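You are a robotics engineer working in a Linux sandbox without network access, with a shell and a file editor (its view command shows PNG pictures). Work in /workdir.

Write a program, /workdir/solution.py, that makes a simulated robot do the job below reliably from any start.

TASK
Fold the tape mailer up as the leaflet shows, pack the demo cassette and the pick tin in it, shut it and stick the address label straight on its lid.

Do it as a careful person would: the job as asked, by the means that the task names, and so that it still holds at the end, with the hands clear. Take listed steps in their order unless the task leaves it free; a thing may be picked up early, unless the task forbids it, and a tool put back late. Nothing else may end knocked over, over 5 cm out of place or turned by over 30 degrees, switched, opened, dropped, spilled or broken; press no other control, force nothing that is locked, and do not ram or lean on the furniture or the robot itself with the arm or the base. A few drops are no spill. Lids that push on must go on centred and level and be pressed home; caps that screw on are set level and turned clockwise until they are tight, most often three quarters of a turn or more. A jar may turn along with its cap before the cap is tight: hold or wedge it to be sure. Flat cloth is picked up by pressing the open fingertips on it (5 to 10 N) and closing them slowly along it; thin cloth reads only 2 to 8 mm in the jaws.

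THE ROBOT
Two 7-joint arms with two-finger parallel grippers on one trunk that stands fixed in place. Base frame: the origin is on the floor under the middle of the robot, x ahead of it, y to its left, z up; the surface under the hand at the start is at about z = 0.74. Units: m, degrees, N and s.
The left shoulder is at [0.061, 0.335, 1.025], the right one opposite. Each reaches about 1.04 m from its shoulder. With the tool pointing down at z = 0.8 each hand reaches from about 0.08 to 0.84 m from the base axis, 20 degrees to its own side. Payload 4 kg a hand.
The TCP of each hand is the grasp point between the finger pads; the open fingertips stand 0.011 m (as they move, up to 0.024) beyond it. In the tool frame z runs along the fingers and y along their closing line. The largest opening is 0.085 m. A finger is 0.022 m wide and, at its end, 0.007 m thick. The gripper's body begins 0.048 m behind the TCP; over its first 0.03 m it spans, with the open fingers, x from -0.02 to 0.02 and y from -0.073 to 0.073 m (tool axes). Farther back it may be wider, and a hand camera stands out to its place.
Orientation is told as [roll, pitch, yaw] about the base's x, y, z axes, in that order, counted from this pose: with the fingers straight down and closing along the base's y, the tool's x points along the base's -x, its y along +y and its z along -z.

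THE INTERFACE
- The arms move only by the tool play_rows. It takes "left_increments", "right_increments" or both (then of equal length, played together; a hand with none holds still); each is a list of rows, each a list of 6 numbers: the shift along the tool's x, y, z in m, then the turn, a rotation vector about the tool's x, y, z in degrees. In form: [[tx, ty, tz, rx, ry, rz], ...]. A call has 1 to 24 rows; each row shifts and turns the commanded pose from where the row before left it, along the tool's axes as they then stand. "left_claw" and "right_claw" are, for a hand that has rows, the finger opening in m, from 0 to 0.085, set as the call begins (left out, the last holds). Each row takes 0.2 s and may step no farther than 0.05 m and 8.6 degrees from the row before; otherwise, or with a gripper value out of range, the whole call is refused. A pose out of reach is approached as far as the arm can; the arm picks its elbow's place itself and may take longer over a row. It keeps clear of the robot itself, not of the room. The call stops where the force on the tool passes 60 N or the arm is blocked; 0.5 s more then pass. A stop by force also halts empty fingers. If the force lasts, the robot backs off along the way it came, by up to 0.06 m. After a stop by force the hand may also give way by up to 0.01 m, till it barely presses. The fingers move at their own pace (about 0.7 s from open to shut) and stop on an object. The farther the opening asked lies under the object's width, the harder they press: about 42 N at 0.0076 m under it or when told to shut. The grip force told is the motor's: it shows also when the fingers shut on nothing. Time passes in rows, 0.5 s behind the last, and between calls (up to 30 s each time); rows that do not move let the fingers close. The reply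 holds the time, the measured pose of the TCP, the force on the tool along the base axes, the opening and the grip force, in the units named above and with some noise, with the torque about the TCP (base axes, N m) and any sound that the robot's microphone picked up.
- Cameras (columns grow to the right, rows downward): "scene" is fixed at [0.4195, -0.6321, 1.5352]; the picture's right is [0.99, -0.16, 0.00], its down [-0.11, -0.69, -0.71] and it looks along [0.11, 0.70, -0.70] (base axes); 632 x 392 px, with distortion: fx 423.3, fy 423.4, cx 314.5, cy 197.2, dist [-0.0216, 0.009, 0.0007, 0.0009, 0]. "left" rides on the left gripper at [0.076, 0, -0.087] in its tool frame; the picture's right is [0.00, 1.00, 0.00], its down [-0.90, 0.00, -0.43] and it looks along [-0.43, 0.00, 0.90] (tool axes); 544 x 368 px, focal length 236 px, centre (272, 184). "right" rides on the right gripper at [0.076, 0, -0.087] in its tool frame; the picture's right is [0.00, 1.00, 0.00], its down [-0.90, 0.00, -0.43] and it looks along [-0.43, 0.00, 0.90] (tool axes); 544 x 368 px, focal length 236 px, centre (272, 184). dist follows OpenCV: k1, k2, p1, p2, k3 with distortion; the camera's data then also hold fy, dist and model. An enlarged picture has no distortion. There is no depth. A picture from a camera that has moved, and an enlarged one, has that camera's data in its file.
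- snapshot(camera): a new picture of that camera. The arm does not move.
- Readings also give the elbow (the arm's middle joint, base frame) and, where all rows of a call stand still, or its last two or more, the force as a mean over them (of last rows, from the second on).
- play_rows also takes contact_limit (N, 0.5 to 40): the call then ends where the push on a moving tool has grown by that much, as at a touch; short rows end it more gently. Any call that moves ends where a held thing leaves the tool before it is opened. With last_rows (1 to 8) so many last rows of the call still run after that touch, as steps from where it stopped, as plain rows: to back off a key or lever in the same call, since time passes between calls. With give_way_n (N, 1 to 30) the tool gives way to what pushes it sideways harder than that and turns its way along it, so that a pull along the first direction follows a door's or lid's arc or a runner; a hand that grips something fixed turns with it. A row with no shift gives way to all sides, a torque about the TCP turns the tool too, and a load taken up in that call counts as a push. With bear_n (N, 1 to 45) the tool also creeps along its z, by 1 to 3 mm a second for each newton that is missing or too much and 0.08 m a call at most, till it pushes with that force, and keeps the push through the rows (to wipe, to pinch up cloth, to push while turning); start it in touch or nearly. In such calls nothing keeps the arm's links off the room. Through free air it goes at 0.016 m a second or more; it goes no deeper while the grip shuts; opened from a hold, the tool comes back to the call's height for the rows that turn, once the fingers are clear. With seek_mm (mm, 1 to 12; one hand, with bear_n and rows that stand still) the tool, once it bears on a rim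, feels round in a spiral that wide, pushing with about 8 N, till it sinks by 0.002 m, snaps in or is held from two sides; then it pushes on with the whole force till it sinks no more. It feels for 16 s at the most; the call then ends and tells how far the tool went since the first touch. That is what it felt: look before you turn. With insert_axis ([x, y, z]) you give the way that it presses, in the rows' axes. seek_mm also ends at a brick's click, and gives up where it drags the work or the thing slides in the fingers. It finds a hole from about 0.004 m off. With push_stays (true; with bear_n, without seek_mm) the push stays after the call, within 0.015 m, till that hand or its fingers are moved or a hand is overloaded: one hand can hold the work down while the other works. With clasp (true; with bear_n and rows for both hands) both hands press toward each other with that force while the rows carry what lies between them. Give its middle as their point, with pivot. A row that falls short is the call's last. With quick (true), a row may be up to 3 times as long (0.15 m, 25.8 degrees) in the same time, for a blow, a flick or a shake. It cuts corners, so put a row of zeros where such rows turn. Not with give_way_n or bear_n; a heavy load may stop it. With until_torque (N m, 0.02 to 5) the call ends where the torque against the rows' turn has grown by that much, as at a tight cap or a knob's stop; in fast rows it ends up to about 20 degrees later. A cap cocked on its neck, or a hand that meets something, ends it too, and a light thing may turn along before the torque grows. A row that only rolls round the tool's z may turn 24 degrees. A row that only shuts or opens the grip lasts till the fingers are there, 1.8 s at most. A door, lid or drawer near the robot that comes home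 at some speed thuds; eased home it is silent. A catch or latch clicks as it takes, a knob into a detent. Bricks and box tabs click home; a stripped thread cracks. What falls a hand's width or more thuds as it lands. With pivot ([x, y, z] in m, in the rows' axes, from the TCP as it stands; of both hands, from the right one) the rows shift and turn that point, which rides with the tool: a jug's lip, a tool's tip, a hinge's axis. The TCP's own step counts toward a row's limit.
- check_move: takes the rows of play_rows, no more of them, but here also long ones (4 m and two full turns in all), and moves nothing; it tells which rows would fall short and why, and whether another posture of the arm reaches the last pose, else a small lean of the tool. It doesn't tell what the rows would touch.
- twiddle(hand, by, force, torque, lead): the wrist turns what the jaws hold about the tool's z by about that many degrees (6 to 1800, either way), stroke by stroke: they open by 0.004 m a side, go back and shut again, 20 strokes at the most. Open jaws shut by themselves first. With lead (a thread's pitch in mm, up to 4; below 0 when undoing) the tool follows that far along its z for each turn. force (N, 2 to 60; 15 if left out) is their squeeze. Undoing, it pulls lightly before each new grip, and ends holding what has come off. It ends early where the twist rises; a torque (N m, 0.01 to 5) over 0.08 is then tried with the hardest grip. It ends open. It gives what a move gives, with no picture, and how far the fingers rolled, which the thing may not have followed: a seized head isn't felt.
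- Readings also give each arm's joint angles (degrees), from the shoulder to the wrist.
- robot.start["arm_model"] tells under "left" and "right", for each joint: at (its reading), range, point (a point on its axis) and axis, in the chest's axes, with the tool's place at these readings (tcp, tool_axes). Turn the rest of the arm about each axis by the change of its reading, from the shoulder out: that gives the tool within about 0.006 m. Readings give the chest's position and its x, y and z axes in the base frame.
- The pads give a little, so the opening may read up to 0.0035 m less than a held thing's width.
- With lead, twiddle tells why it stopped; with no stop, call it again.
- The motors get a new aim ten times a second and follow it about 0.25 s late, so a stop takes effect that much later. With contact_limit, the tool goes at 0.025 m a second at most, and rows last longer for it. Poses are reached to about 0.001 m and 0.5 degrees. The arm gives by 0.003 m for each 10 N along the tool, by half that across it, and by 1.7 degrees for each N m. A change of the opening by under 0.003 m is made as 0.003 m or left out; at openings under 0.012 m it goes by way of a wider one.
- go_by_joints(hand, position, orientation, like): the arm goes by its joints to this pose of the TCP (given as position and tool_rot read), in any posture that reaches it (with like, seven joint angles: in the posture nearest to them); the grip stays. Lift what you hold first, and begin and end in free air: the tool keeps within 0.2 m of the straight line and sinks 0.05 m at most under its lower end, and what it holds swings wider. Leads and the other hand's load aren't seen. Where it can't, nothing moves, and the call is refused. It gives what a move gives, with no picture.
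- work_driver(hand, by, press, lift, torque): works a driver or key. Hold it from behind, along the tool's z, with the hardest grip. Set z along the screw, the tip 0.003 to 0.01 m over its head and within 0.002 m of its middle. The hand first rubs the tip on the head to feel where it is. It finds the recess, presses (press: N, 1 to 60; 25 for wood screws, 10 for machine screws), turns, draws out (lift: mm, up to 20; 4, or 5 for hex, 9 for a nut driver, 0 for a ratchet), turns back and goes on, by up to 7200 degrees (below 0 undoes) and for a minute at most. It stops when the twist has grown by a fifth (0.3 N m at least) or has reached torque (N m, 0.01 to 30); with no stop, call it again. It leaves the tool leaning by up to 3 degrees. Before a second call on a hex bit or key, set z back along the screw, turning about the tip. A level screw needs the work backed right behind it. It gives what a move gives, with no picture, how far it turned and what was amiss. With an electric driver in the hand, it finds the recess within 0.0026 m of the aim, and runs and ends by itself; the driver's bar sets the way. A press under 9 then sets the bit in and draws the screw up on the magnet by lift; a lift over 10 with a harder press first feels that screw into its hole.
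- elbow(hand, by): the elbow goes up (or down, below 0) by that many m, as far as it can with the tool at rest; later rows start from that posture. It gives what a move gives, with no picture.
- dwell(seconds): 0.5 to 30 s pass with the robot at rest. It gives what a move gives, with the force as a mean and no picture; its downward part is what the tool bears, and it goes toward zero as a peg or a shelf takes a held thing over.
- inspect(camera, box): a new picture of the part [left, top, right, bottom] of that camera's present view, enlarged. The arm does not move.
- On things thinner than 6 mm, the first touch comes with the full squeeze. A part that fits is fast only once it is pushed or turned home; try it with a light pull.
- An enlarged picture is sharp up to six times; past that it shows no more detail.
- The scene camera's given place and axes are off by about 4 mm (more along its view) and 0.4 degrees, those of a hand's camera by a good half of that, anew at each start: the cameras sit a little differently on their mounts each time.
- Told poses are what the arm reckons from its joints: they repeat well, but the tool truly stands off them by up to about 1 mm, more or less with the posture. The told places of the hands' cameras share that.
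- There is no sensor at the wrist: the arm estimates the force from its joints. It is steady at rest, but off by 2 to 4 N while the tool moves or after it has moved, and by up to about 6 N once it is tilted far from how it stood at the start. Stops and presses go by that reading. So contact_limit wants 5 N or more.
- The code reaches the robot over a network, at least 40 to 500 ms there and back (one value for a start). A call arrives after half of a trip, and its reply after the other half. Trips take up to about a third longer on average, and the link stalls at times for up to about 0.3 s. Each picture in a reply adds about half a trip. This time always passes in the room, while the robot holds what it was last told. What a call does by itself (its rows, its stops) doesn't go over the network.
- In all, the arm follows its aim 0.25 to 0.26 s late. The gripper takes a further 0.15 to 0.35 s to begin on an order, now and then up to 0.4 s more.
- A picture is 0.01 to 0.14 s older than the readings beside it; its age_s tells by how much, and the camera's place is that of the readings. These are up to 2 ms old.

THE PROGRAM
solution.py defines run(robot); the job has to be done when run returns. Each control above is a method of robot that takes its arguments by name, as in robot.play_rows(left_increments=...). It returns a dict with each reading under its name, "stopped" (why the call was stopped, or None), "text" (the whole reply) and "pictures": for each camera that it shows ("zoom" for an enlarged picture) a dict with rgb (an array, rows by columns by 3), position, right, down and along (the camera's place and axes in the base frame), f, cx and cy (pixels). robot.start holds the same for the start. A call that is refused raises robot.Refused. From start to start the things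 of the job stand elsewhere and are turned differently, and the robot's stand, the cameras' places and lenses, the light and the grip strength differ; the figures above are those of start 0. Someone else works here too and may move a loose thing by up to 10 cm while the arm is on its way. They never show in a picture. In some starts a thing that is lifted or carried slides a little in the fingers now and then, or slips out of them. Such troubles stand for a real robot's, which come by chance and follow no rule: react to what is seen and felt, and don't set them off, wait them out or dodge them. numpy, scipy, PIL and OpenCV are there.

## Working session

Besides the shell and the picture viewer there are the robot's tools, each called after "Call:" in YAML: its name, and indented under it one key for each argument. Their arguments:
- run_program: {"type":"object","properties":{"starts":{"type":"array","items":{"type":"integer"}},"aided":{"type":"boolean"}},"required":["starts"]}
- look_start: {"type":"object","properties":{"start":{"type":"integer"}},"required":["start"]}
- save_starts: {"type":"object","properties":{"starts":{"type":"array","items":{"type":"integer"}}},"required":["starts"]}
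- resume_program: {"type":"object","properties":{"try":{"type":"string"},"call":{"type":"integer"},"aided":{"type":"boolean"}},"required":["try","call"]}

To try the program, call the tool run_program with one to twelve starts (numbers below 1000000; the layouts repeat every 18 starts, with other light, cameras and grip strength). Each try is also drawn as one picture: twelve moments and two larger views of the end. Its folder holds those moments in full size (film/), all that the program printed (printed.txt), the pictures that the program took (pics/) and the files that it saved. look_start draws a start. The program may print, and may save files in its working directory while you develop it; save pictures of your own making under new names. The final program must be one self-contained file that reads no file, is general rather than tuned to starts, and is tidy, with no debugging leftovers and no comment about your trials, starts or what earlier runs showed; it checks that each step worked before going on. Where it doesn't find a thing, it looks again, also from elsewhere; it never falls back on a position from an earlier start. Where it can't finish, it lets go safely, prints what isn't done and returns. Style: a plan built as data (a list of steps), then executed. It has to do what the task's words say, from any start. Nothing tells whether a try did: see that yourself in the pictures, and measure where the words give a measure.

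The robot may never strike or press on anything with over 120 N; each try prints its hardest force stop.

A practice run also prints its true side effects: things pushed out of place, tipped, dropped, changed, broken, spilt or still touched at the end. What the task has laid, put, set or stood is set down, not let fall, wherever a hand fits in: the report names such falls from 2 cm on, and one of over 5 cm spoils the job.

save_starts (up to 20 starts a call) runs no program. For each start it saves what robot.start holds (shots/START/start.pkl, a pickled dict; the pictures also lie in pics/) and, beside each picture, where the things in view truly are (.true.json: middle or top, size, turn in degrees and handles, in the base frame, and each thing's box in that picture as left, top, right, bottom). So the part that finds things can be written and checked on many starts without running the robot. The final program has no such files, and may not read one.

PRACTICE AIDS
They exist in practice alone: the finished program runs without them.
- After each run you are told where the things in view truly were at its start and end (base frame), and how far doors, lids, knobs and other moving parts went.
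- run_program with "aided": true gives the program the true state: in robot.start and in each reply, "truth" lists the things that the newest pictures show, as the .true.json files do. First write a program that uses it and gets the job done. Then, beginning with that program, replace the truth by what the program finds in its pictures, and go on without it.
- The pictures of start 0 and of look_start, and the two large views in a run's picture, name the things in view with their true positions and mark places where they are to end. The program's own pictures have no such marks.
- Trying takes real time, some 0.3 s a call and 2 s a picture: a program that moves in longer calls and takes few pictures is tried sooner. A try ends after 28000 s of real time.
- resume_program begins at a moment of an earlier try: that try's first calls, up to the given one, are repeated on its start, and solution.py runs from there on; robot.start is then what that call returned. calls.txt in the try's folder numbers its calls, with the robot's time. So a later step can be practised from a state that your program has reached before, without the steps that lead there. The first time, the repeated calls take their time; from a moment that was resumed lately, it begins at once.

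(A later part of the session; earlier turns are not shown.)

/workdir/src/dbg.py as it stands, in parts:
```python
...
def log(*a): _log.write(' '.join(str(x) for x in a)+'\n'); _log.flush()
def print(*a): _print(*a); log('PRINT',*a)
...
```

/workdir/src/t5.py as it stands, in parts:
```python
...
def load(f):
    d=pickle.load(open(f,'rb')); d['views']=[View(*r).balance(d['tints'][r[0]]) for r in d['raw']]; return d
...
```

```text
truly, parts that move: tape mailer right front ear turns from 90 (shut) to 0 (open) degrees: -0 at the start, -26.7 to 152.9 on the way, 89.4 at the end; tape mailer right inner wall turns from 90 (shut) to 0 (open) degrees: -0 at the start, -0 to 132.5 on the way, 96.2 at the end; tape mailer right wall top turns from 90 (shut) to 0 (open) degrees: -0 at the start, -0.1 to 94.1 on the way, 83 at the end; tape mailer right outer wall turns from 90 (shut) to 0 (open) degrees: -0 at the start, -0.2 to 90.6 on the way, 89.5 at the end; tape mailer front wall turns from 90 (shut) to 0 (open) degrees: 0 at the start, 0 to 146 on the way, 89.2 at the end; tape mailer right back ear turns from 90 (shut) to 0 (open) degrees: 0 at the start, -23.4 to 149.5 on the way, 89.4 at the end; tape mailer back wall turns from 90 (shut) to 0 (open) degrees: -0 at the start, -0 to 146.6 on the way, 91.3 at the end; tape mailer left front ear turns from 90 (shut) to 0 (open) degrees: -0 at the start, -26.7 to 160.3 on the way, 89.4 at the end
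The mailer is folded, packed, shut and labelled.

start 67: the program ran to its end; ended at 585 s after 394 calls; force stops 0; side effects: none; picture: runs/094_start67/film.png
truly, at the start (base frame, m): tape mailer middle [0.628, -0.043, 0.741], turned -22.0 degrees; demo cassette middle [0.564, 0.286, 0.786], turned -143.0 degrees; tape mailer inside top [0.629, -0.039, 0.743], turned -22.0 degrees; pick tin middle [0.522, 0.342, 0.76], turned -143.0 degrees; address label middle [0.56, -0.225, 0.816], turned -106.0 degrees; label feeder middle [0.613, -0.24, 0.777], turned -106.0 degrees; tape mailer left front ear middle [0.506, -0.075, 0.741], turned to -0.0 degrees (shut 90.0, open 0.0); tape mailer front wall middle [0.599, -0.113, 0.741], turned to 0.0 degrees (shut 90.0, open 0.0); tape mailer right front ear middle [0.693, -0.15, 0.741], turned to -0.0 degrees (shut 90.0, open 0.0); tape mailer left outer wall middle [0.525, -0.001, 0.741], turned to -0.0 degrees (shut 90.0, open 0.0); tape mailer left wall top middle [0.496, 0.01, 0.741], turned to -0.0 degrees (shut 90.0, open 0.0); tape mailer left inner wall middle [0.468, 0.021, 0.741], turned to -0.0 degrees (shut 90.0, open 0.0); tape mailer right outer wall middle [0.731, -0.084, 0.741], turned to -0.0 degrees (shut 90.0, open 0.0); tape mailer left back ear middle [0.562, 0.064, 0.741], turned to 0.0 degrees (shut 90.0, open 0.0); tape mailer back wall middle [0.656, 0.028, 0.741], turned to -0.0 degrees (shut 90.0, open 0.0); order board middle [0.546, 0.31, 0.751], turned -143.0 degrees
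truly, at the end (base frame, m): tape mailer middle [0.507, -0.111, 0.741], turned 102.0 degrees; demo cassette middle [0.497, -0.087, 0.751], turned -76.0 degrees; tape mailer inside top [0.503, -0.112, 0.743], turned 102.0 degrees; pick tin middle [0.487, -0.053, 0.769], turned -164.0 degrees; address label middle [0.56, -0.225, 0.815], turned -106.0 degrees; tape mailer left lid wing middle [0.492, -0.19, 0.845], turned to 84.1 degrees (shut 90.0, open 0.0); tape mailer right lid wing middle [0.462, -0.046, 0.845], turned to 86.6 degrees (shut 90.0, open 0.0); tape mailer tuck flap middle [0.464, -0.12, 0.914], turned to 18.4 degrees (shut 90.0, open 0.0); tape mailer lid middle [0.458, -0.121, 0.844], turned to -0.9 degrees (shut 90.0, open 0.0); tape mailer left wall top middle [0.523, -0.19, 0.796], turned to 90.7 degrees (shut 90.0, open 0.0); tape mailer right inner wall middle [0.485, -0.005, 0.792], turned to 65.3 degrees (shut 90.0, open 0.0); tape mailer right wall top middle [0.481, 0.016, 0.774], turned to 49.4 degrees (shut 90.0, open 0.0); tape mailer left back ear middle [0.496, -0.195, 0.768], turned to 89.4 degrees (shut 90.0, open 0.0); tape mailer right back ear middle [0.463, -0.036, 0.768], turned to 83.1 degrees (shut 90.0, open 0.0); tape mailer left outer wall middle [0.524, -0.193, 0.769], turned to 89.5 degrees (shut 90.0, open 0.0); tape mailer left inner wall middle [0.522, -0.186, 0.77], turned to 88.5 degrees (shut 90.0, open 0.0)
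truly, parts that move: tape mailer left front ear turns from 90 (shut) to 0 (open) degrees: -0 at the start, -26.5 to 159.6 on the way, 89.4 at the end; tape mailer front wall turns from 90 (shut) to 0 (open) degrees: 0 at the start, 0 to 145.9 on the way, 88.7 at the end; tape mailer right front ear turns from 90 (shut) to 0 (open) degrees: -0 at the start, -26.5 to 148.7 on the way, 81.2 at the end; tape mailer left outer wall turns from 90 (shut) to 0 (open) degrees: -0 at the start, -0.6 to 90.5 on the way, 89.5 at the end; tape mailer left wall top turns from 90 (shut) to 0 (open) degrees: -0 at the start, -0 to 94.6 on the way, 90.7 at the end; tape mailer left inner wall turns from 90 (shut) to 0 (open) degrees: -0 at the start, -0 to 137.2 on the way, 88.5 at the end; tape mailer right outer wall turns from 90 (shut) to 0 (open) degrees: -0 at the start, -0.2 to 90.6 on the way, 32.3 at the end; tape mailer left back ear turns from 90 (shut) to 0 (open) degrees: 0 at the start, -22.2 to 161.8 on the way, 89.4 at the end
bend the tuck flap: the mailer is not where it was
bend the tuck flap: the left jaws read 15.9 mm
bend the tuck flap: the left jaws read 13.6 mm
Gave up (it did not work in 3 attempts). Not done: bend the tuck flap; shut the lid; stick the label on

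start 56: the program ran to its end; ended at 684 s after 419 calls; force stops 0; side effects: none; picture: runs/094_start56/film.png
truly, at the start (base frame, m): tape mailer middle [0.472, 0.202, 0.742], turned -119.0 degrees; demo cassette middle [0.554, 0.484, 0.786], turned -57.0 degrees; tape mailer inside top [0.475, 0.2, 0.743], turned -119.0 degrees; pick tin middle [0.496, 0.445, 0.76], turned -57.0 degrees; address label middle [0.497, -0.214, 0.816], turned -98.0 degrees; tape mailer right inner wall middle [0.388, 0.052, 0.742], turned to -0.0 degrees (shut 90.0, open 0.0); tape mailer right wall top middle [0.403, 0.078, 0.742], turned to -0.0 degrees (shut 90.0, open 0.0); tape mailer right outer wall middle [0.418, 0.105, 0.742], turned to -0.0 degrees (shut 90.0, open 0.0); tape mailer right back ear middle [0.488, 0.077, 0.742], turned to -0.0 degrees (shut 90.0, open 0.0); order board middle [0.529, 0.467, 0.752], turned -57.0 degrees; tape mailer right front ear middle [0.357, 0.15, 0.742], turned to 0.0 degrees (shut 90.0, open 0.0); tape mailer right lid wing middle [0.559, 0.048, 0.742], turned to 0.0 degrees (shut 90.0, open 0.0); tape mailer left inner wall middle [0.555, 0.352, 0.741], turned to -0.0 degrees (shut 90.0, open 0.0); tape mailer left front ear middle [0.455, 0.327, 0.742], turned to -0.0 degrees (shut 90.0, open 0.0); tape mailer left wall top middle [0.54, 0.326, 0.742], turned to -0.0 degrees (shut 90.0, open 0.0); tape mailer left outer wall middle [0.525, 0.299, 0.742], turned to 0.0 degrees (shut 90.0, open 0.0)
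truly, at the end (base frame, m): address label middle [0.48, 0.113, 0.796], turned -74.0 degrees; tape mailer right wall top middle [0.462, 0.172, 0.797], turned to 84.4 degrees (shut 90.0, open 0.0); tape mailer left wall top middle [0.508, 0.018, 0.797], turned to 84.7 degrees (shut 90.0, open 0.0); tape mailer right lid wing middle [0.463, 0.164, 0.774], turned to 88.9 degrees (shut 90.0, open 0.0); tape mailer right outer wall middle [0.461, 0.175, 0.769], turned to 89.5 degrees (shut 90.0, open 0.0); tape mailer left lid wing middle [0.504, 0.025, 0.774], turned to 88.9 degrees (shut 90.0, open 0.0); tape mailer left outer wall middle [0.509, 0.015, 0.769], turned to 89.5 degrees (shut 90.0, open 0.0); tape mailer right inner wall middle [0.463, 0.168, 0.77], turned to 94.9 degrees (shut 90.0, open 0.0); tape mailer left inner wall middle [0.507, 0.022, 0.77], turned to 94.5 degrees (shut 90.0, open 0.0); tape mailer lid middle [0.485, 0.095, 0.794], turned to 91.5 degrees (shut 90.0, open 0.0); label feeder middle [0.552, -0.222, 0.777], turned -98.0 degrees; tape mailer back wall middle [0.439, 0.081, 0.769], turned to 91.3 degrees (shut 90.0, open 0.0); tape mailer tuck flap middle [0.529, 0.108, 0.768], turned to 88.0 degrees (shut 90.0, open 0.0); tape mailer front wall middle [0.532, 0.109, 0.769], turned to 89.2 degrees (shut 90.0, open 0.0); order board middle [0.532, 0.467, 0.751], turned -55.0 degrees
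truly, parts that move: tape mailer right inner wall turns from 90 (shut) to 0 (open) degrees: -0 at the start, -0 to 137.2 on the way, 94.9 at the end; tape mailer right wall top turns from 90 (shut) to 0 (open) degrees: -0 at the start, -0.8 to 94.4 on the way, 84.4 at the end; tape mailer right outer wall turns from 90 (shut) to 0 (open) degrees: -0 at the start, -0.1 to 90.5 on the way, 89.5 at the end; tape mailer right back ear turns from 90 (shut) to 0 (open) degrees: -0 at the start, -23.1 to 152.5 on the way, 89.4 at the end; tape mailer right front ear turns from 90 (shut) to 0 (open) degrees: 0 at the start, -27.9 to 152.1 on the way, 89.4 at the end; tape mailer right lid wing turns from 90 (shut) to 0 (open) degrees: 0 at the start, 0 to 151.3 on the way, 88.9 at the end; tape mailer left inner wall turns from 90 (shut) to 0 (open) degrees: -0 at the start, -0 to 137.6 on the way, 94.5 at the end; tape mailer left front ear turns from 90 (shut) to 0 (open) degrees: -0 at the start, -27.9 to 154.6 on the way, 89.4 at the end
The mailer is folded, packed, shut and labelled.

start 59: the program ran to its end; ended at 697 s after 452 calls; force stops 0; side effects: none; picture: runs/094_start59/film.png
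truly, at the start (base frame, m): tape mailer middle [0.489, 0.198, 0.741], turned -128.0 degrees; demo cassette middle [0.524, 0.427, 0.786], turned -116.0 degrees; tape mailer inside top [0.492, 0.196, 0.743], turned -128.0 degrees; pick tin middle [0.461, 0.457, 0.76], turned -116.0 degrees; address label middle [0.522, -0.27, 0.816], turned -59.0 degrees; order board middle [0.497, 0.44, 0.751], turned -116.0 degrees; tape mailer left front ear middle [0.493, 0.324, 0.741], turned to -0.0 degrees (shut 90.0, open 0.0); tape mailer left wall top middle [0.577, 0.31, 0.741], turned to -0.0 degrees (shut 90.0, open 0.0); tape mailer left inner wall middle [0.595, 0.333, 0.741], turned to -0.0 degrees (shut 90.0, open 0.0); tape mailer left outer wall middle [0.558, 0.286, 0.741], turned to -0.0 degrees (shut 90.0, open 0.0); tape mailer front wall middle [0.429, 0.246, 0.741], turned to 0.0 degrees (shut 90.0, open 0.0); tape mailer right inner wall middle [0.383, 0.063, 0.741], turned to -0.0 degrees (shut 90.0, open 0.0); tape mailer right wall top middle [0.401, 0.087, 0.741], turned to -0.0 degrees (shut 90.0, open 0.0); tape mailer right outer wall middle [0.42, 0.111, 0.741], turned to -0.0 degrees (shut 90.0, open 0.0); tape mailer right back ear middle [0.485, 0.073, 0.741], turned to 0.0 degrees (shut 90.0, open 0.0); tape mailer left back ear middle [0.611, 0.231, 0.741], turned to 0.0 degrees (shut 90.0, open 0.0)
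truly, at the end (base frame, m): address label middle [0.53, 0.076, 0.796], turned -84.0 degrees; tape mailer right wall top middle [0.521, 0.138, 0.796], turned to 92.0 degrees (shut 90.0, open 0.0); tape mailer left wall top middle [0.544, -0.021, 0.797], turned to 84.1 degrees (shut 90.0, open 0.0); tape mailer right lid wing middle [0.521, 0.13, 0.774], turned to 88.9 degrees (shut 90.0, open 0.0); tape mailer right outer wall middle [0.52, 0.141, 0.769], turned to 89.5 degrees (shut 90.0, open 0.0); tape mailer right inner wall middle [0.521, 0.134, 0.77], turned to 87.2 degrees (shut 90.0, open 0.0); tape mailer left lid wing middle [0.541, -0.013, 0.774], turned to 88.9 degrees (shut 90.0, open 0.0); tape mailer left outer wall middle [0.544, -0.024, 0.769], turned to 89.5 degrees (shut 90.0, open 0.0); tape mailer left inner wall middle [0.543, -0.017, 0.771], turned to 95.1 degrees (shut 90.0, open 0.0); tape mailer lid middle [0.532, 0.059, 0.794], turned to 91.5 degrees (shut 90.0, open 0.0); label feeder middle [0.569, -0.241, 0.777], turned -59.0 degrees; tape mailer back wall middle [0.484, 0.052, 0.769], turned to 91.3 degrees (shut 90.0, open 0.0); tape mailer tuck flap middle [0.578, 0.065, 0.768], turned to 88.0 degrees (shut 90.0, open 0.0); tape mailer front wall middle [0.581, 0.066, 0.769], turned to 89.2 degrees (shut 90.0, open 0.0); order board middle [0.497, 0.44, 0.751], turned -116.0 degrees; mailer leaflet middle [0.882, 0.111, 0.873], turned -84.0 degrees
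truly, parts that move: tape mailer left front ear turns from 90 (shut) to 0 (open) degrees: -0 at the start, -22.6 to 160.4 on the way, 89.4 at the end; tape mailer left wall top turns from 90 (shut) to 0 (open) degrees: -0 at the start, -0.6 to 88.8 on the way, 84.1 at the end; tape mailer left inner wall turns from 90 (shut) to 0 (open) degrees: -0 at the start, -0 to 139.9 on the way, 95.1 at the end; tape mailer left outer wall turns from 90 (shut) to 0 (open) degrees: -0 at the start, -0.4 to 90.5 on the way, 89.5 at the end; tape mailer front wall turns from 90 (shut) to 0 (open) degrees: 0 at the start, 0 to 144.5 on the way, 89.2 at the end; tape mailer right inner wall turns from 90 (shut) to 0 (open) degrees: -0 at the start, -0 to 134.6 on the way, 87.2 at the end; tape mailer right wall top turns from 90 (shut) to 0 (open) degrees: -0 at the start, -0 to 93.4 on the way, 92 at the end; tape mailer right outer wall turns from 90 (shut) to 0 (open) degrees: -0 at the start, -0.2 to 90.7 on the way, 89.5 at the end
The mailer is folded, packed, shut and labelled.

start 52: the program ran to its end; ended at 664 s after 436 calls; force stops 0; side effects: none; picture: runs/094_start52/film.png
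truly, at the start (base frame, m): tape mailer middle [0.485, 0.114, 0.741], turned -74.0 degrees; demo cassette middle [0.481, 0.403, 0.786], turned -78.0 degrees; tape mailer inside top [0.488, 0.115, 0.743], turned -74.0 degrees; pick tin middle [0.413, 0.388, 0.76], turned -78.0 degrees; address label middle [0.495, -0.24, 0.816], turned -123.0 degrees; tape mailer right front ear middle [0.439, -0.003, 0.741], turned to -0.0 degrees (shut 90.0, open 0.0); tape mailer right wall top middle [0.523, -0.022, 0.741], turned to -0.0 degrees (shut 90.0, open 0.0); tape mailer right inner wall middle [0.531, -0.051, 0.741], turned to -0.0 degrees (shut 90.0, open 0.0); tape mailer right outer wall middle [0.514, 0.007, 0.741], turned to -0.0 degrees (shut 90.0, open 0.0); tape mailer front wall middle [0.411, 0.094, 0.741], turned to 0.0 degrees (shut 90.0, open 0.0); tape mailer right back ear middle [0.584, 0.037, 0.741], turned to 0.0 degrees (shut 90.0, open 0.0); label feeder middle [0.541, -0.27, 0.777], turned -123.0 degrees; order board middle [0.452, 0.396, 0.751], turned -78.0 degrees; tape mailer back wall middle [0.558, 0.135, 0.741], turned to -0.0 degrees (shut 90.0, open 0.0); tape mailer left inner wall middle [0.438, 0.28, 0.741], turned to -0.0 degrees (shut 90.0, open 0.0); tape mailer right lid wing middle [0.655, 0.067, 0.741], turned to 0.0 degrees (shut 90.0, open 0.0)
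truly, at the end (base frame, m): address label middle [0.504, 0.052, 0.796], turned -83.0 degrees; tape mailer right wall top middle [0.496, 0.114, 0.797], turned to 84.6 degrees (shut 90.0, open 0.0); tape mailer left wall top middle [0.517, -0.045, 0.797], turned to 85.2 degrees (shut 90.0, open 0.0); tape mailer right lid wing middle [0.496, 0.106, 0.774], turned to 88.9 degrees (shut 90.0, open 0.0); tape mailer right outer wall middle [0.495, 0.117, 0.769], turned to 89.5 degrees (shut 90.0, open 0.0); tape mailer right inner wall middle [0.496, 0.11, 0.77], turned to 94.6 degrees (shut 90.0, open 0.0); tape mailer left lid wing middle [0.515, -0.037, 0.774], turned to 88.9 degrees (shut 90.0, open 0.0); tape mailer left outer wall middle [0.517, -0.048, 0.769], turned to 89.5 degrees (shut 90.0, open 0.0); tape mailer left inner wall middle [0.517, -0.041, 0.77], turned to 94.1 degrees (shut 90.0, open 0.0); tape mailer lid middle [0.506, 0.035, 0.794], turned to 91.5 degrees (shut 90.0, open 0.0); label feeder middle [0.541, -0.27, 0.777], turned -123.0 degrees; tape mailer back wall middle [0.459, 0.028, 0.769], turned to 91.3 degrees (shut 90.0, open 0.0); tape mailer tuck flap middle [0.552, 0.041, 0.768], turned to 88.0 degrees (shut 90.0, open 0.0); tape mailer front wall middle [0.555, 0.041, 0.769], turned to 89.2 degrees (shut 90.0, open 0.0); order board middle [0.452, 0.396, 0.751], turned -78.0 degrees
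truly, parts that move: tape mailer right front ear turns from 90 (shut) to 0 (open) degrees: -0 at the start, -27.9 to 150.4 on the way, 89.4 at the end; tape mailer right wall top turns from 90 (shut) to 0 (open) degrees: -0 at the start, -0 to 86 on the way, 84.6 at the end; tape mailer right inner wall turns from 90 (shut) to 0 (open) degrees: -0 at the start, -0 to 131.9 on the way, 94.6 at the end; tape mailer right outer wall turns from 90 (shut) to 0 (open) degrees: -0 at the start, -0.2 to 90.5 on the way, 89.5 at the end; tape mailer front wall turns from 90 (shut) to 0 (open) degrees: 0 at the start, 0 to 146.9 on the way, 89.2 at the end; tape mailer right back ear turns from 90 (shut) to 0 (open) degrees: 0 at the start, -26.7 to 152.7 on the way, 89.4 at the end; tape mailer back wall turns from 90 (shut) to 0 (open) degrees: -0 at the start, -0 to 147.8 on the way, 91.3 at the end; tape mailer left inner wall turns from 90 (shut) to 0 (open) degrees: -0 at the start, -0 to 137.3 on the way, 94.1 at the end
lift the back wall: the left jaws read 0.0 mm
The mailer is folded, packed, shut and labelled.

start 53: the program ran to its end; ended at 309 s after 197 calls; force stops 0; side effects: none; picture: runs/094_start53/film.png
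truly, at the start (base frame, m): tape mailer middle [0.556, 0.011, 0.741], turned 23.0 degrees; demo cassette middle [0.615, 0.411, 0.786], turned -90.0 degrees; tape mailer inside top [0.555, 0.014, 0.743], turned 23.0 degrees; pick tin middle [0.545, 0.41, 0.76], turned -90.0 degrees; address label middle [0.57, -0.276, 0.816], turned -115.0 degrees; tape mailer tuck flap middle [0.468, 0.215, 0.741], turned to -0.0 degrees (shut 90.0, open 0.0); tape mailer left front ear middle [0.493, -0.098, 0.741], turned to -0.0 degrees (shut 90.0, open 0.0); tape mailer left wall top middle [0.426, -0.045, 0.741], turned to -0.0 degrees (shut 90.0, open 0.0); tape mailer left inner wall middle [0.398, -0.057, 0.741], turned to -0.0 degrees (shut 90.0, open 0.0); tape mailer left outer wall middle [0.454, -0.033, 0.741], turned to -0.0 degrees (shut 90.0, open 0.0); tape mailer lid middle [0.496, 0.15, 0.741], turned to -0.0 degrees (shut 90.0, open 0.0); tape mailer right lid wing middle [0.58, 0.186, 0.741], turned to 0.0 degrees (shut 90.0, open 0.0); tape mailer left lid wing middle [0.412, 0.114, 0.741], turned to 0.0 degrees (shut 90.0, open 0.0); tape mailer left back ear middle [0.434, 0.04, 0.741], turned to 0.0 degrees (shut 90.0, open 0.0); tape mailer front wall middle [0.586, -0.059, 0.741], turned to 0.0 degrees (shut 90.0, open 0.0); order board middle [0.585, 0.41, 0.751], turned -90.0 degrees
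truly, at the end (base frame, m): tape mailer middle [0.487, 0.06, 0.741], turned 91.0 degrees; demo cassette middle [0.615, 0.411, 0.786], turned -90.0 degrees; tape mailer inside top [0.483, 0.06, 0.743], turned 91.0 degrees; pick tin middle [0.545, 0.41, 0.76], turned -90.0 degrees; address label middle [0.57, -0.276, 0.816], turned -115.0 degrees; tape mailer left lid wing middle [0.436, -0.032, 0.844], turned to 0.3 degrees (shut 90.0, open 0.0); tape mailer right lid wing middle [0.433, 0.151, 0.844], turned to 1.4 degrees (shut 90.0, open 0.0); tape mailer right wall top middle [0.486, 0.141, 0.797], turned to 84.0 degrees (shut 90.0, open 0.0); tape mailer tuck flap middle [0.44, 0.06, 0.913], turned to 23.0 degrees (shut 90.0, open 0.0); tape mailer left front ear middle [0.541, -0.04, 0.767], turned to -7.0 degrees (shut 90.0, open 0.0); tape mailer right outer wall middle [0.486, 0.144, 0.769], turned to 89.5 degrees (shut 90.0, open 0.0); tape mailer right inner wall middle [0.486, 0.137, 0.771], turned to 95.2 degrees (shut 90.0, open 0.0); tape mailer left inner wall middle [0.49, -0.111, 0.743], turned to -0.0 degrees (shut 90.0, open 0.0); tape mailer left wall top middle [0.49, -0.081, 0.742], turned to 1.0 degrees (shut 90.0, open 0.0); tape mailer lid middle [0.434, 0.06, 0.844], turned to -1.4 degrees (shut 90.0, open 0.0); tape mailer left back ear middle [0.436, -0.041, 0.767], turned to -7.7 degrees (shut 90.0, open 0.0)
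truly, parts that move: tape mailer tuck flap turns from 90 (shut) to 0 (open) degrees: -0 at the start, -0 to 80 on the way, 23 at the end; tape mailer left front ear turns from 90 (shut) to 0 (open) degrees: -0 at the start, -21.2 to -0 on the way, -7 at the end; tape mailer left wall top turns from 90 (shut) to 0 (open) degrees: -0 at the start, -0 to 1.9 on the way, 1 at the end; tape mailer left inner wall turns from 90 (shut) to 0 (open) degrees: -0 at the start, -0 to -0 on the way, -0 at the end; tape mailer left outer wall turns from 90 (shut) to 0 (open) degrees: -0 at the start, -0.1 to 0.7 on the way, 0.3 at the end; tape mailer lid turns from 90 (shut) to 0 (open) degrees: -0 at the start, -1.5 to 3.7 on the way, -1.4 at the end; tape mailer right lid wing turns from 90 (shut) to 0 (open) degrees: 0 at the start, 0 to 1.4 on the way, 1.4 at the end; tape mailer left lid wing turns from 90 (shut) to 0 (open) degrees: 0 at the start, 0 to 0.3 on the way, 0.3 at the end
Gave up (the mailer was not made out). Not done: roll the left side over its ears; turn the right ears in; roll the right side over its ears; pack the cassette; pack the pick tin; turn the left wing in; turn the right wing in; bend the tuck flap; shut the lid; stick the label on

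start 61: the program ran to its end; ended at 724 s after 425 calls; force stops 0; side effects: none; picture: runs/094_start61/film.png
truly, at the start (base frame, m): tape mailer middle [0.492, 0.166, 0.742], turned -120.0 degrees; demo cassette middle [0.459, 0.407, 0.786], turned 100.0 degrees; tape mailer inside top [0.495, 0.164, 0.743], turned -120.0 degrees; pick tin middle [0.528, 0.419, 0.76], turned 100.0 degrees; address label middle [0.499, -0.192, 0.816], turned -114.0 degrees; tape mailer right inner wall middle [0.406, 0.017, 0.742], turned to -0.0 degrees (shut 90.0, open 0.0); tape mailer right wall top middle [0.421, 0.043, 0.742], turned to -0.0 degrees (shut 90.0, open 0.0); tape mailer right outer wall middle [0.436, 0.069, 0.742], turned to -0.0 degrees (shut 90.0, open 0.0); order board middle [0.488, 0.412, 0.752], turned 100.0 degrees; tape mailer right front ear middle [0.376, 0.116, 0.742], turned to 0.0 degrees (shut 90.0, open 0.0); tape mailer right back ear middle [0.506, 0.04, 0.742], turned to -0.0 degrees (shut 90.0, open 0.0); tape mailer left front ear middle [0.478, 0.291, 0.742], turned to -0.0 degrees (shut 90.0, open 0.0); tape mailer left inner wall middle [0.578, 0.314, 0.742], turned to -0.0 degrees (shut 90.0, open 0.0); tape mailer left wall top middle [0.563, 0.288, 0.742], turned to -0.0 degrees (shut 90.0, open 0.0); tape mailer left outer wall middle [0.548, 0.262, 0.742], turned to -0.0 degrees (shut 90.0, open 0.0); tape mailer right lid wing middle [0.577, 0.01, 0.742], turned to -0.0 degrees (shut 90.0, open 0.0)
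truly, at the end (base frame, m): address label middle [0.528, 0.078, 0.796], turned -82.0 degrees; tape mailer right wall top middle [0.519, 0.14, 0.797], turned to 90.2 degrees (shut 90.0, open 0.0); tape mailer left wall top middle [0.542, -0.019, 0.797], turned to 84.4 degrees (shut 90.0, open 0.0); tape mailer right lid wing middle [0.519, 0.132, 0.774], turned to 88.9 degrees (shut 90.0, open 0.0); tape mailer right outer wall middle [0.519, 0.143, 0.769], turned to 89.5 degrees (shut 90.0, open 0.0); tape mailer right inner wall middle [0.52, 0.136, 0.77], turned to 89.1 degrees (shut 90.0, open 0.0); tape mailer left lid wing middle [0.54, -0.012, 0.774], turned to 88.9 degrees (shut 90.0, open 0.0); tape mailer left outer wall middle [0.542, -0.022, 0.769], turned to 89.5 degrees (shut 90.0, open 0.0); tape mailer left inner wall middle [0.541, -0.015, 0.77], turned to 94.8 degrees (shut 90.0, open 0.0); label feeder middle [0.549, -0.215, 0.777], turned -114.0 degrees; tape mailer lid middle [0.53, 0.06, 0.794], turned to 91.5 degrees (shut 90.0, open 0.0); tape mailer back wall middle [0.483, 0.053, 0.769], turned to 91.3 degrees (shut 90.0, open 0.0); tape mailer tuck flap middle [0.577, 0.067, 0.768], turned to 88.0 degrees (shut 90.0, open 0.0); tape mailer front wall middle [0.58, 0.067, 0.769], turned to 89.2 degrees (shut 90.0, open 0.0); order board middle [0.488, 0.412, 0.751], turned 99.0 degrees; mailer leaflet middle [0.86, 0.178, 0.873], turned -76.0 degrees
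truly, parts that move: tape mailer right inner wall turns from 90 (shut) to 0 (open) degrees: -0 at the start, -0 to 137.6 on the way, 89.1 at the end; tape mailer right wall top turns from 90 (shut) to 0 (open) degrees: -0 at the start, -0.4 to 91.5 on the way, 90.2 at the end; tape mailer right outer wall turns from 90 (shut) to 0 (open) degrees: -0 at the start, -0.2 to 90.6 on the way, 89.5 at the end; tape mailer right front ear turns from 90 (shut) to 0 (open) degrees: 0 at the start, -27.9 to 150.5 on the way, 89.4 at the end; tape mailer right back ear turns from 90 (shut) to 0 (open) degrees: -0 at the start, -25.4 to 153.3 on the way, 89.4 at the end; tape mailer left front ear turns from 90 (shut) to 0 (open) degrees: -0 at the start, -27.9 to 157.5 on the way, 89.4 at the end; tape mailer left inner wall turns from 90 (shut) to 0 (open) degrees: -0 at the start, -0 to 138.2 on the way, 94.8 at the end; tape mailer left wall top turns from 90 (shut) to 0 (open) degrees: -0 at the start, -0.1 to 86.4 on the way, 84.4 at the end
The mailer is folded, packed, shut and labelled.

start 58: the program ran to its end; ended at 713 s after 415 calls; force stops 0; side effects: none; picture: runs/094_start58/film.png
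truly, at the start (base frame, m): tape mailer middle [0.48, -0.055, 0.741], turned -170.0 degrees; demo cassette middle [0.425, 0.204, 0.786], turned 134.0 degrees; tape mailer inside top [0.481, -0.059, 0.743], turned -170.0 degrees; pick tin middle [0.476, 0.252, 0.76], turned 134.0 degrees; address label middle [0.495, -0.438, 0.816], turned -86.0 degrees; label feeder middle [0.549, -0.434, 0.777], turned -86.0 degrees; tape mailer tuck flap middle [0.518, -0.274, 0.741], turned to -0.0 degrees (shut 90.0, open 0.0); tape mailer lid middle [0.506, -0.204, 0.741], turned to -0.0 degrees (shut 90.0, open 0.0); tape mailer left lid wing middle [0.596, -0.189, 0.741], turned to 0.0 degrees (shut 90.0, open 0.0); tape mailer right lid wing middle [0.415, -0.22, 0.741], turned to 0.0 degrees (shut 90.0, open 0.0); order board middle [0.447, 0.224, 0.751], turned 134.0 degrees; tape mailer back wall middle [0.493, -0.131, 0.741], turned to -0.0 degrees (shut 90.0, open 0.0); tape mailer left back ear middle [0.592, -0.112, 0.741], turned to 0.0 degrees (shut 90.0, open 0.0); tape mailer right back ear middle [0.393, -0.146, 0.741], turned to 0.0 degrees (shut 90.0, open 0.0); tape mailer left front ear middle [0.567, 0.036, 0.741], turned to -0.0 degrees (shut 90.0, open 0.0); tape mailer front wall middle [0.467, 0.02, 0.741], turned to 0.0 degrees (shut 90.0, open 0.0)
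truly, at the end (base frame, m): address label middle [0.491, -0.103, 0.796], turned -81.0 degrees; tape mailer right wall top middle [0.485, -0.042, 0.798], turned to 73.7 degrees (shut 90.0, open 0.0); tape mailer left wall top middle [0.508, -0.201, 0.797], turned to 87.1 degrees (shut 90.0, open 0.0); tape mailer right lid wing middle [0.485, -0.05, 0.774], turned to 88.9 degrees (shut 90.0, open 0.0); tape mailer right outer wall middle [0.485, -0.039, 0.769], turned to 89.7 degrees (shut 90.0, open 0.0); tape mailer left lid wing middle [0.505, -0.193, 0.774], turned to 88.9 degrees (shut 90.0, open 0.0); tape mailer right inner wall middle [0.486, -0.046, 0.772], turned to 105.3 degrees (shut 90.0, open 0.0); tape mailer left outer wall middle [0.508, -0.204, 0.769], turned to 89.5 degrees (shut 90.0, open 0.0); tape mailer left inner wall middle [0.507, -0.197, 0.77], turned to 92.1 degrees (shut 90.0, open 0.0); tape mailer lid middle [0.496, -0.121, 0.794], turned to 91.5 degrees (shut 90.0, open 0.0); label feeder middle [0.549, -0.434, 0.777], turned -86.0 degrees; tape mailer back wall middle [0.448, -0.128, 0.769], turned to 91.3 degrees (shut 90.0, open 0.0); tape mailer tuck flap middle [0.542, -0.115, 0.768], turned to 88.0 degrees (shut 90.0, open 0.0); tape mailer front wall middle [0.545, -0.114, 0.769], turned to 89.2 degrees (shut 90.0, open 0.0); order board middle [0.447, 0.224, 0.751], turned 134.0 degrees; mailer leaflet middle [0.817, 0.035, 0.873], turned -76.0 degrees
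truly, parts that move: tape mailer tuck flap turns from 90 (shut) to 0 (open) degrees: -0 at the start, -0 to 116.6 on the way, 88 at the end; tape mailer lid turns from 90 (shut) to 0 (open) degrees: -0 at the start, -5 to 91.5 on the way, 91.5 at the end; tape mailer left lid wing turns from 90 (shut) to 0 (open) degrees: 0 at the start, 0 to 151.4 on the way, 88.9 at the end; tape mailer right lid wing turns from 90 (shut) to 0 (open) degrees: 0 at the start, 0 to 151.5 on the way, 88.9 at the end; tape mailer back wall turns from 90 (shut) to 0 (open) degrees: -0 at the start, -0.1 to 147.9 on the way, 91.3 at the end; tape mailer left back ear turns from 90 (shut) to 0 (open) degrees: 0 at the start, -27.2 to 163.3 on the way, 89.4 at the end; tape mailer right back ear turns from 90 (shut) to 0 (open) degrees: 0 at the start, -27.2 to 155.2 on the way, 89.5 at the end; tape mailer left front ear turns from 90 (shut) to 0 (open) degrees: -0 at the start, -27.9 to 158.5 on the way, 89.4 at the end
The mailer is folded, packed, shut and labelled.

start 66: the program ran to its end; ended at 624 s after 373 calls; force stops 0; side effects: none; picture: runs/094_start66/film.png
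truly, at the start (base frame, m): tape mailer middle [0.462, 0.031, 0.741], turned -149.0 degrees; demo cassette middle [0.48, 0.243, 0.786], turned 166.0 degrees; tape mailer inside top [0.464, 0.027, 0.743], turned -149.0 degrees; pick tin middle [0.496, 0.311, 0.76], turned 166.0 degrees; address label middle [0.378, -0.294, 0.816], turned -87.0 degrees; order board middle [0.487, 0.273, 0.751], turned 166.0 degrees; tape mailer left front ear middle [0.51, 0.147, 0.741], turned to -0.0 degrees (shut 90.0, open 0.0); tape mailer front wall middle [0.422, 0.096, 0.741], turned to 0.0 degrees (shut 90.0, open 0.0); tape mailer right back ear middle [0.414, -0.086, 0.741], turned to 0.0 degrees (shut 90.0, open 0.0); tape mailer left wall top middle [0.583, 0.104, 0.741], turned to -0.0 degrees (shut 90.0, open 0.0); tape mailer left outer wall middle [0.557, 0.088, 0.741], turned to -0.0 degrees (shut 90.0, open 0.0); tape mailer right lid wing middle [0.462, -0.147, 0.741], turned to 0.0 degrees (shut 90.0, open 0.0); tape mailer left inner wall middle [0.609, 0.119, 0.741], turned to -0.0 degrees (shut 90.0, open 0.0); tape mailer back wall middle [0.502, -0.035, 0.741], turned to -0.0 degrees (shut 90.0, open 0.0); tape mailer lid middle [0.54, -0.099, 0.741], turned to -0.0 degrees (shut 90.0, open 0.0); tape mailer right outer wall middle [0.367, -0.027, 0.741], turned to -0.0 degrees (shut 90.0, open 0.0)
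truly, at the end (base frame, m): tape mailer middle [0.581, -0.079, 0.741], turned 91.0 degrees; demo cassette middle [0.571, -0.082, 0.751], turned -90.0 degrees; tape mailer inside top [0.577, -0.079, 0.743], turned 91.0 degrees; pick tin middle [0.58, -0.088, 0.769], turned -179.0 degrees; address label middle [0.378, -0.294, 0.816], turned -87.0 degrees; tape mailer left lid wing middle [0.55, -0.153, 0.845], turned to 86.7 degrees (shut 90.0, open 0.0); tape mailer tuck flap middle [0.535, -0.08, 0.914], turned to 18.8 degrees (shut 90.0, open 0.0); tape mailer left wall top middle [0.581, -0.16, 0.797], turned to 89.6 degrees (shut 90.0, open 0.0); tape mailer right lid wing middle [0.549, -0.006, 0.845], turned to 84.5 degrees (shut 90.0, open 0.0); tape mailer right wall top middle [0.579, 0.046, 0.781], turned to 46.1 degrees (shut 90.0, open 0.0); tape mailer right inner wall middle [0.58, 0.021, 0.791], turned to 77.6 degrees (shut 90.0, open 0.0); tape mailer left outer wall middle [0.581, -0.163, 0.769], turned to 89.5 degrees (shut 90.0, open 0.0); tape mailer lid middle [0.53, -0.08, 0.844], turned to -1.2 degrees (shut 90.0, open 0.0); tape mailer left inner wall middle [0.581, -0.156, 0.77], turned to 89.7 degrees (shut 90.0, open 0.0); tape mailer right front ear middle [0.608, 0.002, 0.768], turned to 87.0 degrees (shut 90.0, open 0.0); tape mailer right outer wall middle [0.58, 0.025, 0.759], turned to 40.1 degrees (shut 90.0, open 0.0)
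truly, parts that move: tape mailer left front ear turns from 90 (shut) to 0 (open) degrees: -0 at the start, -25.9 to 152.8 on the way, 89.4 at the end; tape mailer front wall turns from 90 (shut) to 0 (open) degrees: 0 at the start, 0 to 145.6 on the way, 89.5 at the end; tape mailer right back ear turns from 90 (shut) to 0 (open) degrees: 0 at the start, -21.1 to 148.5 on the way, 84.1 at the end; tape mailer left wall top turns from 90 (shut) to 0 (open) degrees: -0 at the start, -0 to 94.9 on the way, 89.6 at the end; tape mailer left outer wall turns from 90 (shut) to 0 (open) degrees: -0 at the start, -0.4 to 90.5 on the way, 89.5 at the end; tape mailer right lid wing turns from 90 (shut) to 0 (open) degrees: 0 at the start, 0 to 148.8 on the way, 84.5 at the end; tape mailer left inner wall turns from 90 (shut) to 0 (open) degrees: -0 at the start, -0 to 138.5 on the way, 89.7 at the end; tape mailer back wall turns from 90 (shut) to 0 (open) degrees: -0 at the start, -0 to 145.7 on the way, 89.5 at the end
bend the tuck flap: the mailer is not where it was
Gave up (the mailer was not made out). Not done: bend the tuck flap; shut the lid; stick the label on

start 55: the program ran to its end; ended at 648 s after 435 calls; force stops 0; side effects: none; picture: runs/094_start55/film.png
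truly, at the start (base frame, m): tape mailer middle [0.566, -0.045, 0.741], turned 131.0 degrees; demo cassette middle [0.509, 0.263, 0.786], turned 40.0 degrees; tape mailer inside top [0.563, -0.048, 0.743], turned 131.0 degrees; pick tin middle [0.554, 0.209, 0.76], turned 40.0 degrees; address label middle [0.529, -0.319, 0.816], turned -116.0 degrees; label feeder middle [0.579, -0.343, 0.777], turned -116.0 degrees; tape mailer left lid wing middle [0.513, -0.214, 0.741], turned to 0.0 degrees (shut 90.0, open 0.0); order board middle [0.528, 0.24, 0.751], turned 40.0 degrees; tape mailer tuck flap middle [0.399, -0.192, 0.741], turned to -0.0 degrees (shut 90.0, open 0.0); tape mailer lid middle [0.452, -0.145, 0.741], turned to -0.0 degrees (shut 90.0, open 0.0); tape mailer left back ear middle [0.576, -0.171, 0.741], turned to 0.0 degrees (shut 90.0, open 0.0); tape mailer back wall middle [0.509, -0.096, 0.741], turned to -0.0 degrees (shut 90.0, open 0.0); tape mailer right inner wall middle [0.453, 0.084, 0.741], turned to -0.0 degrees (shut 90.0, open 0.0); tape mailer right front ear middle [0.556, 0.08, 0.741], turned to -0.0 degrees (shut 90.0, open 0.0); tape mailer right wall top middle [0.473, 0.062, 0.741], turned to -0.0 degrees (shut 90.0, open 0.0); tape mailer left outer wall middle [0.639, -0.129, 0.741], turned to -0.0 degrees (shut 90.0, open 0.0)
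truly, at the end (base frame, m): address label middle [0.481, -0.054, 0.796], turned -83.0 degrees; tape mailer right wall top middle [0.471, 0.007, 0.797], turned to 74.7 degrees (shut 90.0, open 0.0); tape mailer left wall top middle [0.497, -0.151, 0.797], turned to 89.1 degrees (shut 90.0, open 0.0); tape mailer right lid wing middle [0.472, 0.0, 0.774], turned to 88.9 degrees (shut 90.0, open 0.0); tape mailer right outer wall middle [0.471, 0.011, 0.769], turned to 89.7 degrees (shut 90.0, open 0.0); tape mailer right inner wall middle [0.472, 0.004, 0.772], turned to 104.3 degrees (shut 90.0, open 0.0); tape mailer left lid wing middle [0.495, -0.143, 0.774], turned to 88.9 degrees (shut 90.0, open 0.0); tape mailer left outer wall middle [0.498, -0.154, 0.769], turned to 89.5 degrees (shut 90.0, open 0.0); tape mailer left inner wall middle [0.497, -0.147, 0.77], turned to 90.1 degrees (shut 90.0, open 0.0); label feeder middle [0.579, -0.343, 0.777], turned -116.0 degrees; tape mailer lid middle [0.484, -0.072, 0.794], turned to 91.5 degrees (shut 90.0, open 0.0); tape mailer back wall middle [0.437, -0.08, 0.769], turned to 91.3 degrees (shut 90.0, open 0.0); tape mailer tuck flap middle [0.53, -0.064, 0.768], turned to 88.0 degrees (shut 90.0, open 0.0); tape mailer front wall middle [0.533, -0.064, 0.769], turned to 89.2 degrees (shut 90.0, open 0.0); order board middle [0.528, 0.24, 0.751], turned 40.0 degrees
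truly, parts that move: tape mailer left lid wing turns from 90 (shut) to 0 (open) degrees: 0 at the start, 0 to 150.7 on the way, 88.9 at the end; tape mailer tuck flap turns from 90 (shut) to 0 (open) degrees: -0 at the start, -0 to 114.8 on the way, 88 at the end; tape mailer lid turns from 90 (shut) to 0 (open) degrees: -0 at the start, -4.1 to 91.5 on the way, 91.5 at the end; tape mailer left back ear turns from 90 (shut) to 0 (open) degrees: 0 at the start, -22.6 to 163.5 on the way, 89.4 at the end; tape mailer back wall turns from 90 (shut) to 0 (open) degrees: -0 at the start, -0 to 146.3 on the way, 91.3 at the end; tape mailer right inner wall turns from 90 (shut) to 0 (open) degrees: -0 at the start, -0 to 137.3 on the way, 104.3 at the end; tape mailer right front ear turns from 90 (shut) to 0 (open) degrees: -0 at the start, -23.4 to 150 on the way, 89.4 at the end; tape mailer right wall top turns from 90 (shut) to 0 (open) degrees: -0 at the start, -1.8 to 81.4 on the way, 74.7 at the end
The mailer is folded, packed, shut and labelled.
```

```bash
cd /workdir
for s in 46 66 67; do dev/S 094 $s | sed -n '1p;8,20p' | cut -c1-420; done; dev/S 094 53 | tail -2; cat /tmp/t22.txt | cut -c1-90
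```

```text
== 094_start46
6@137 left-tool click <Louter=89/90>
7@186 >[544, 192, 90]
8@216 >[520, -24, 90] COST1.9 | PRINT roll the right side over its ears: the right jaws read 0.0 mm <Router=2> COST2.0 left-tool click <Router=90/90>
9@291 >[544, 168, 90] find-cassette 0.81  [5.8 -0.8 0.1] -0.5
10@317 find-tin 0.60  [2.4 -0.3 0.1] -0.1
11@334 >[544, 24, 90] <Lwing=87/86>
12@360 <Rwing=89/85>
13@378 <tuck=65/65 Louter=86/56 Rwing=89/85>
14@396 | PRINT shut the lid: the mailer is not where it was <lid=-1/-1 tuck=65/65 Louter=87/55 Rwing=89/85> | PRINT shut the lid: the mailer is not where it was <lid=-1/-1 tuck=64/65 Rwing=89/85> | PRINT shut the lid: the mailer is not where it was <lid=-1/-0 tuck=64/65 Louter=87/53 Rwing=89/84> | PRINT Gave up (it did not work in 3 attempts). Not done: shut the lid; stick the label on | END call 435 real 1854
== 094_start66
6@140 >[544, -72, 114] left-tool click <q0.63 lid=2/-2 Louter=90/90>
7@195 >[400, 72, 98]
8@225 left-tool click <Router=89/90>
9@269 >[460, -12, 90] find-cassette 0.84  [7.3 1.1 1.8] 0.5
10@295 find-tin 0.77  [2.4 1.4 1.8] 0.2
11@312 | ELBOW {'hand': 'right', 'by': 0.15} [332.8 -163. 1298.] [332.8 -163. 1298.] [0. 0. 0.] None !315 right hand out of reach, approached as far as the arm can: row 1 <Lwing=90/85>
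12@331 <Lwing=91/85 Rwing=87/87>
13@349 >[580, -48, 90] <q0.68 Louter=89/52 Lwing=91/84> | PRINT bend the tuck flap: the mailer is not where it was <q0.56 tuck=19/19 Lwing=90/84> | PRINT Gave up (the mailer was not made out). Not done: bend the tuck flap; shut the lid; stick the label on | END call 373 real 1571
== 094_start67
6@138 >[484, 24, 98] <back=72> COST1.2 left-tool left-tool click <Louter=88/90>
7@192 >[496, 96, 74] | ELBOW {'hand': 'left', 'by': 0.15} [379. 134.1 1216.] [393. 180. 1233.] [0.5 0.1 -0.2] None !203 left hand out of reach, approached as far as the arm can: row 1
8@223 | ELBOW {'hand': 'left', 'by': 0.15} [395.9 187.1 1233.9] [395.9 187.1 1233.9] [0. 0. -0.1] None !226 left hand out of reach, approached as far as the arm can: row 1 left-tool click <Router=90/90>
9@272 >[496, 24, 90] find-cassette 0.85  [-4.7 0.4 -0.8] 0.1 <Louter=87/90>
10@298 find-tin 0.80  [-0.2 0.1 -0.8] 0.1 <tuck=16/18 Louter=87/90>
11@315 <Louter=87/90 Lwing=85/87>
12@333 <Rwing=87/85>
13@351 >[496, -36, 98] <tuck=16/18 Louter=88/52 Rwing=87/85> | PRINT bend the tuck flap: the mailer is not where it was <q0.68 tuck=18/18> >[496, -36, 98] | PRINT bend the tuck flap: the left jaws read 15.9 mm <q0.62 tuck=19/18 LbackE=87/83> >[496, -36, 98] | PRINT bend the tuck flap: the left jaws read 13.6 mm <q0.69 tuck=19/18 LbackE=87/83 Rwing=87/84> | PRINT Gave up (it did not work in 3 attempts). Not done: bend
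5@118 >[484, 60, 90] <q0.65 > <q0.65 Lwing=3/0 Rwing=-3/0>
6@147 left-tool click <q0.57 lid=1/-1 Louter=89/90 Lwing=4/1 RbackE=-3/-8> | PRINT Gave up (the mailer was not made out). Not done: roll the left side over its ears; turn the right ears i | END call 197 real 741
61 | k tin 0.84 vs 0.42 (791 602) | label 0.75 vs 0.19 (481 -241)
53 | k tin 0.81 vs 0.47 (890 617) | label 0.73 vs 0.19 (589 -229)
52 | k tin 0.80 vs 0.48 (791 554) | label 0.78 vs 0.20 (628 -301)
60 | k tin 0.83 vs 0.49 (896 557) | label 0.76 vs 0.19 (589 -268)
57 | k tin 0.63 vs 0.44 (800 521) | label 0.71 vs 0.16 (559 -493)
54 | k tin 0.78 vs 0.41 (797 554) | label 0.73 vs 0.21 (475 -295)
51 | k tin 0.75 vs 0.50 (845 461) | label 0.68 vs 0.17 (475 -397)
50 | k tin 0.71 vs 0.41 (857 455) | label 0.71 vs 0.17 (526 -274)
48 | k tin 0.64 vs 0.40 (758 455) | label 0.79 vs 0.19 (376 -244)
47 | k tin 0.68 vs 0.46 (887 506) | label 0.69 vs 0.18 (565 -325)
46 | k tin 0.49 vs 0.42 (947 599) | label 0.77 vs 0.24 (778 -235)
45 | k tin 0.83 vs 0.44 (791 503) | label 0.76 vs 0.19 (475 -319)
43 | k tin 0.84 vs 0.43 (794 602) | label 0.68 vs 0.17 (478 -238)
42 | k tin 0.78 vs 0.48 (890 551) | label 0.70 vs 0.17 (586 -268)
40 | k tin 0.71 vs 0.42 (752 524) | label 0.69 vs 0.23 (229 -82)
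39 | k tin 0.66 vs 0.45 (794 521) | label 0.74 vs 0.26 (220 -61)
37 | k tin 0.76 vs 0.39 (857 455) | label 0.74 vs 0.20 (553 -274)
36 | k tin 0.81 vs 0.45 (794 557) | label 0.73 vs 0.19 (475 -295)
49 | k tin 0.57 vs 0.48 (896 617) | label 0.73 vs 0.20 (550 -274)
44 | k tin 0.52 vs 0.55 (935 563) | label 0.75 vs 0.21 (598 -409)
41 | k tin 0.82 vs 0.50 (791 602) | label 0.70 vs 0.17 (553 -310)
38 | k tin 0.80 vs 0.43 (791 602) | label 0.73 vs 0.19 (502 -163)
9 | k tin 0.71 vs 0.42 (803 617) | label 0.65 vs 0.18 (451 -220)
```

```bash
cd /workdir; cat > dev/K <<'P'
#!/usr/bin/env python3
# K runglob : true outer/top/inner of both sides at each look, from step 6 on
import sys,glob,pickle,re,numpy as np
for d in sorted(glob.glob('/workdir/runs/'+sys.argv[1])):
    o={'left':'','right':''}; last={}; step=0; sl=''
    for l in open(d+'/log.txt'):
        if l.startswith('STEP'): step=int(l.split()[1])
        if 'slide to' in l: sl='S'
        m=re.match(r'  (look|glance)#(\d+)',l)
        if not m or step<6: continue
        tf=pickle.load(open(d+'/look%03d.pkl'%int(m[2]),'rb'))['tf']
        for h in o:
            if h+' wall top' in tf: v=round(tf[h+' wall top'])
            elif h+' inner wall' in tf: v=179-round(tf[h+' inner wall'])
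            else: continue
            if v>5 and abs(v-last.get(h,0))>1: o[h]+=' %d%s%s:%d'%(step,m[1][0].replace('l',''),sl,v); last[h]=v
        sl=''
    print(d[-11:],'L',o['left'],'| R',o['right'])
P
chmod +x dev/K; dev/K '094*'; dev/K '092*'
```

```text
094_start46 L  6:82 7:79 8S:77 8:74 11S:72 12:56 13g:77 13:48 14g:52 14:48 14g:53 14:48 14g:61 14:50 | R  8:6 8:79 11:76
094_start52 L  6:81 7S:79 8g:77 8:75 12:72 13g:74 14g:81 14:85 | R  8:87 11:85
094_start53 L  6:84 | R 
094_start55 L  6:81 7S:79 8g:77 10S:74 12:72 13g:75 | R  8:93 11:91 14:89
094_start56 L  6:93 7S:91 7:89 12S:86 12:84 | R  8:86 11:84
094_start58 L  6:82 7S:80 7:78 8:76 11S:74 12:72 13:74 | R  8:90 12:88
094_start59 L  6:35 6g:103 6:87 7S:85 7:83 8:81 12S:79 13g:83 14g:89 14:92 | R  8:88 11:86 14:84
094_start60 L  6:81 7g:79 8S:76 8:74 12:71 13g:76 13:74 14g:80 14:91 | R  8:93 11:91 14:89
094_start61 L  6:87 7S:85 8:82 11:80 13S:77 13g:87 14:90 | R  8:86 11:84
094_start62 L  6:92 7:90 8:88 9S:86 12g:84 | R  8:79 11:77 14:84
094_start66 L  6S:179 6:80 7S:78 7:76 8:74 9S:72 12:56 13S:43 13g:47 | R  8:94 11:92 13S:90
094_start67 L  6:80 7S:78 7:76 8:74 11:72 13S:44 13g:49 13:46 13S:38 13S:49 | R  6S:179 8:93 11:91
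092_start45 L  6:92 8g:90 9S:88 12:86 | R  6S:179 8:86 11:84
092_start46 L  | R 
092_start47 L  6:84 7:81 8:77 12:74 13g:79 | R  8:80 11:78 14:85
092_start48 L  6S:179 6:82 7S:80 7:78 9S:75 12:73 13g:75 14:77 | R  6:179 8:94 11:91 13S:89
092_start50 L  6:91 7S:89 8g:87 12S:84 13g:92 | R  8:81 11:79 14:85
092_start51 L  6:93 7g:91 8:88 9S:86 | R  8:87 12:85
092_start52 L  | R 
092_start53 L  6:93 7:91 | R 
092_start54 L  6:92 7:90 11:88 14S:85 | R  8:83 11:81
092_start57 L  6:85 7:83 8:81 11S:79 12:77 13g:89 14:91 | R  8:85 11:83 14:86
092_start60 L  6:81 7S:79 8S:76 12S:73 13g:80 | R  8:78 11:76 14:78
092_start61 L  | R 
```

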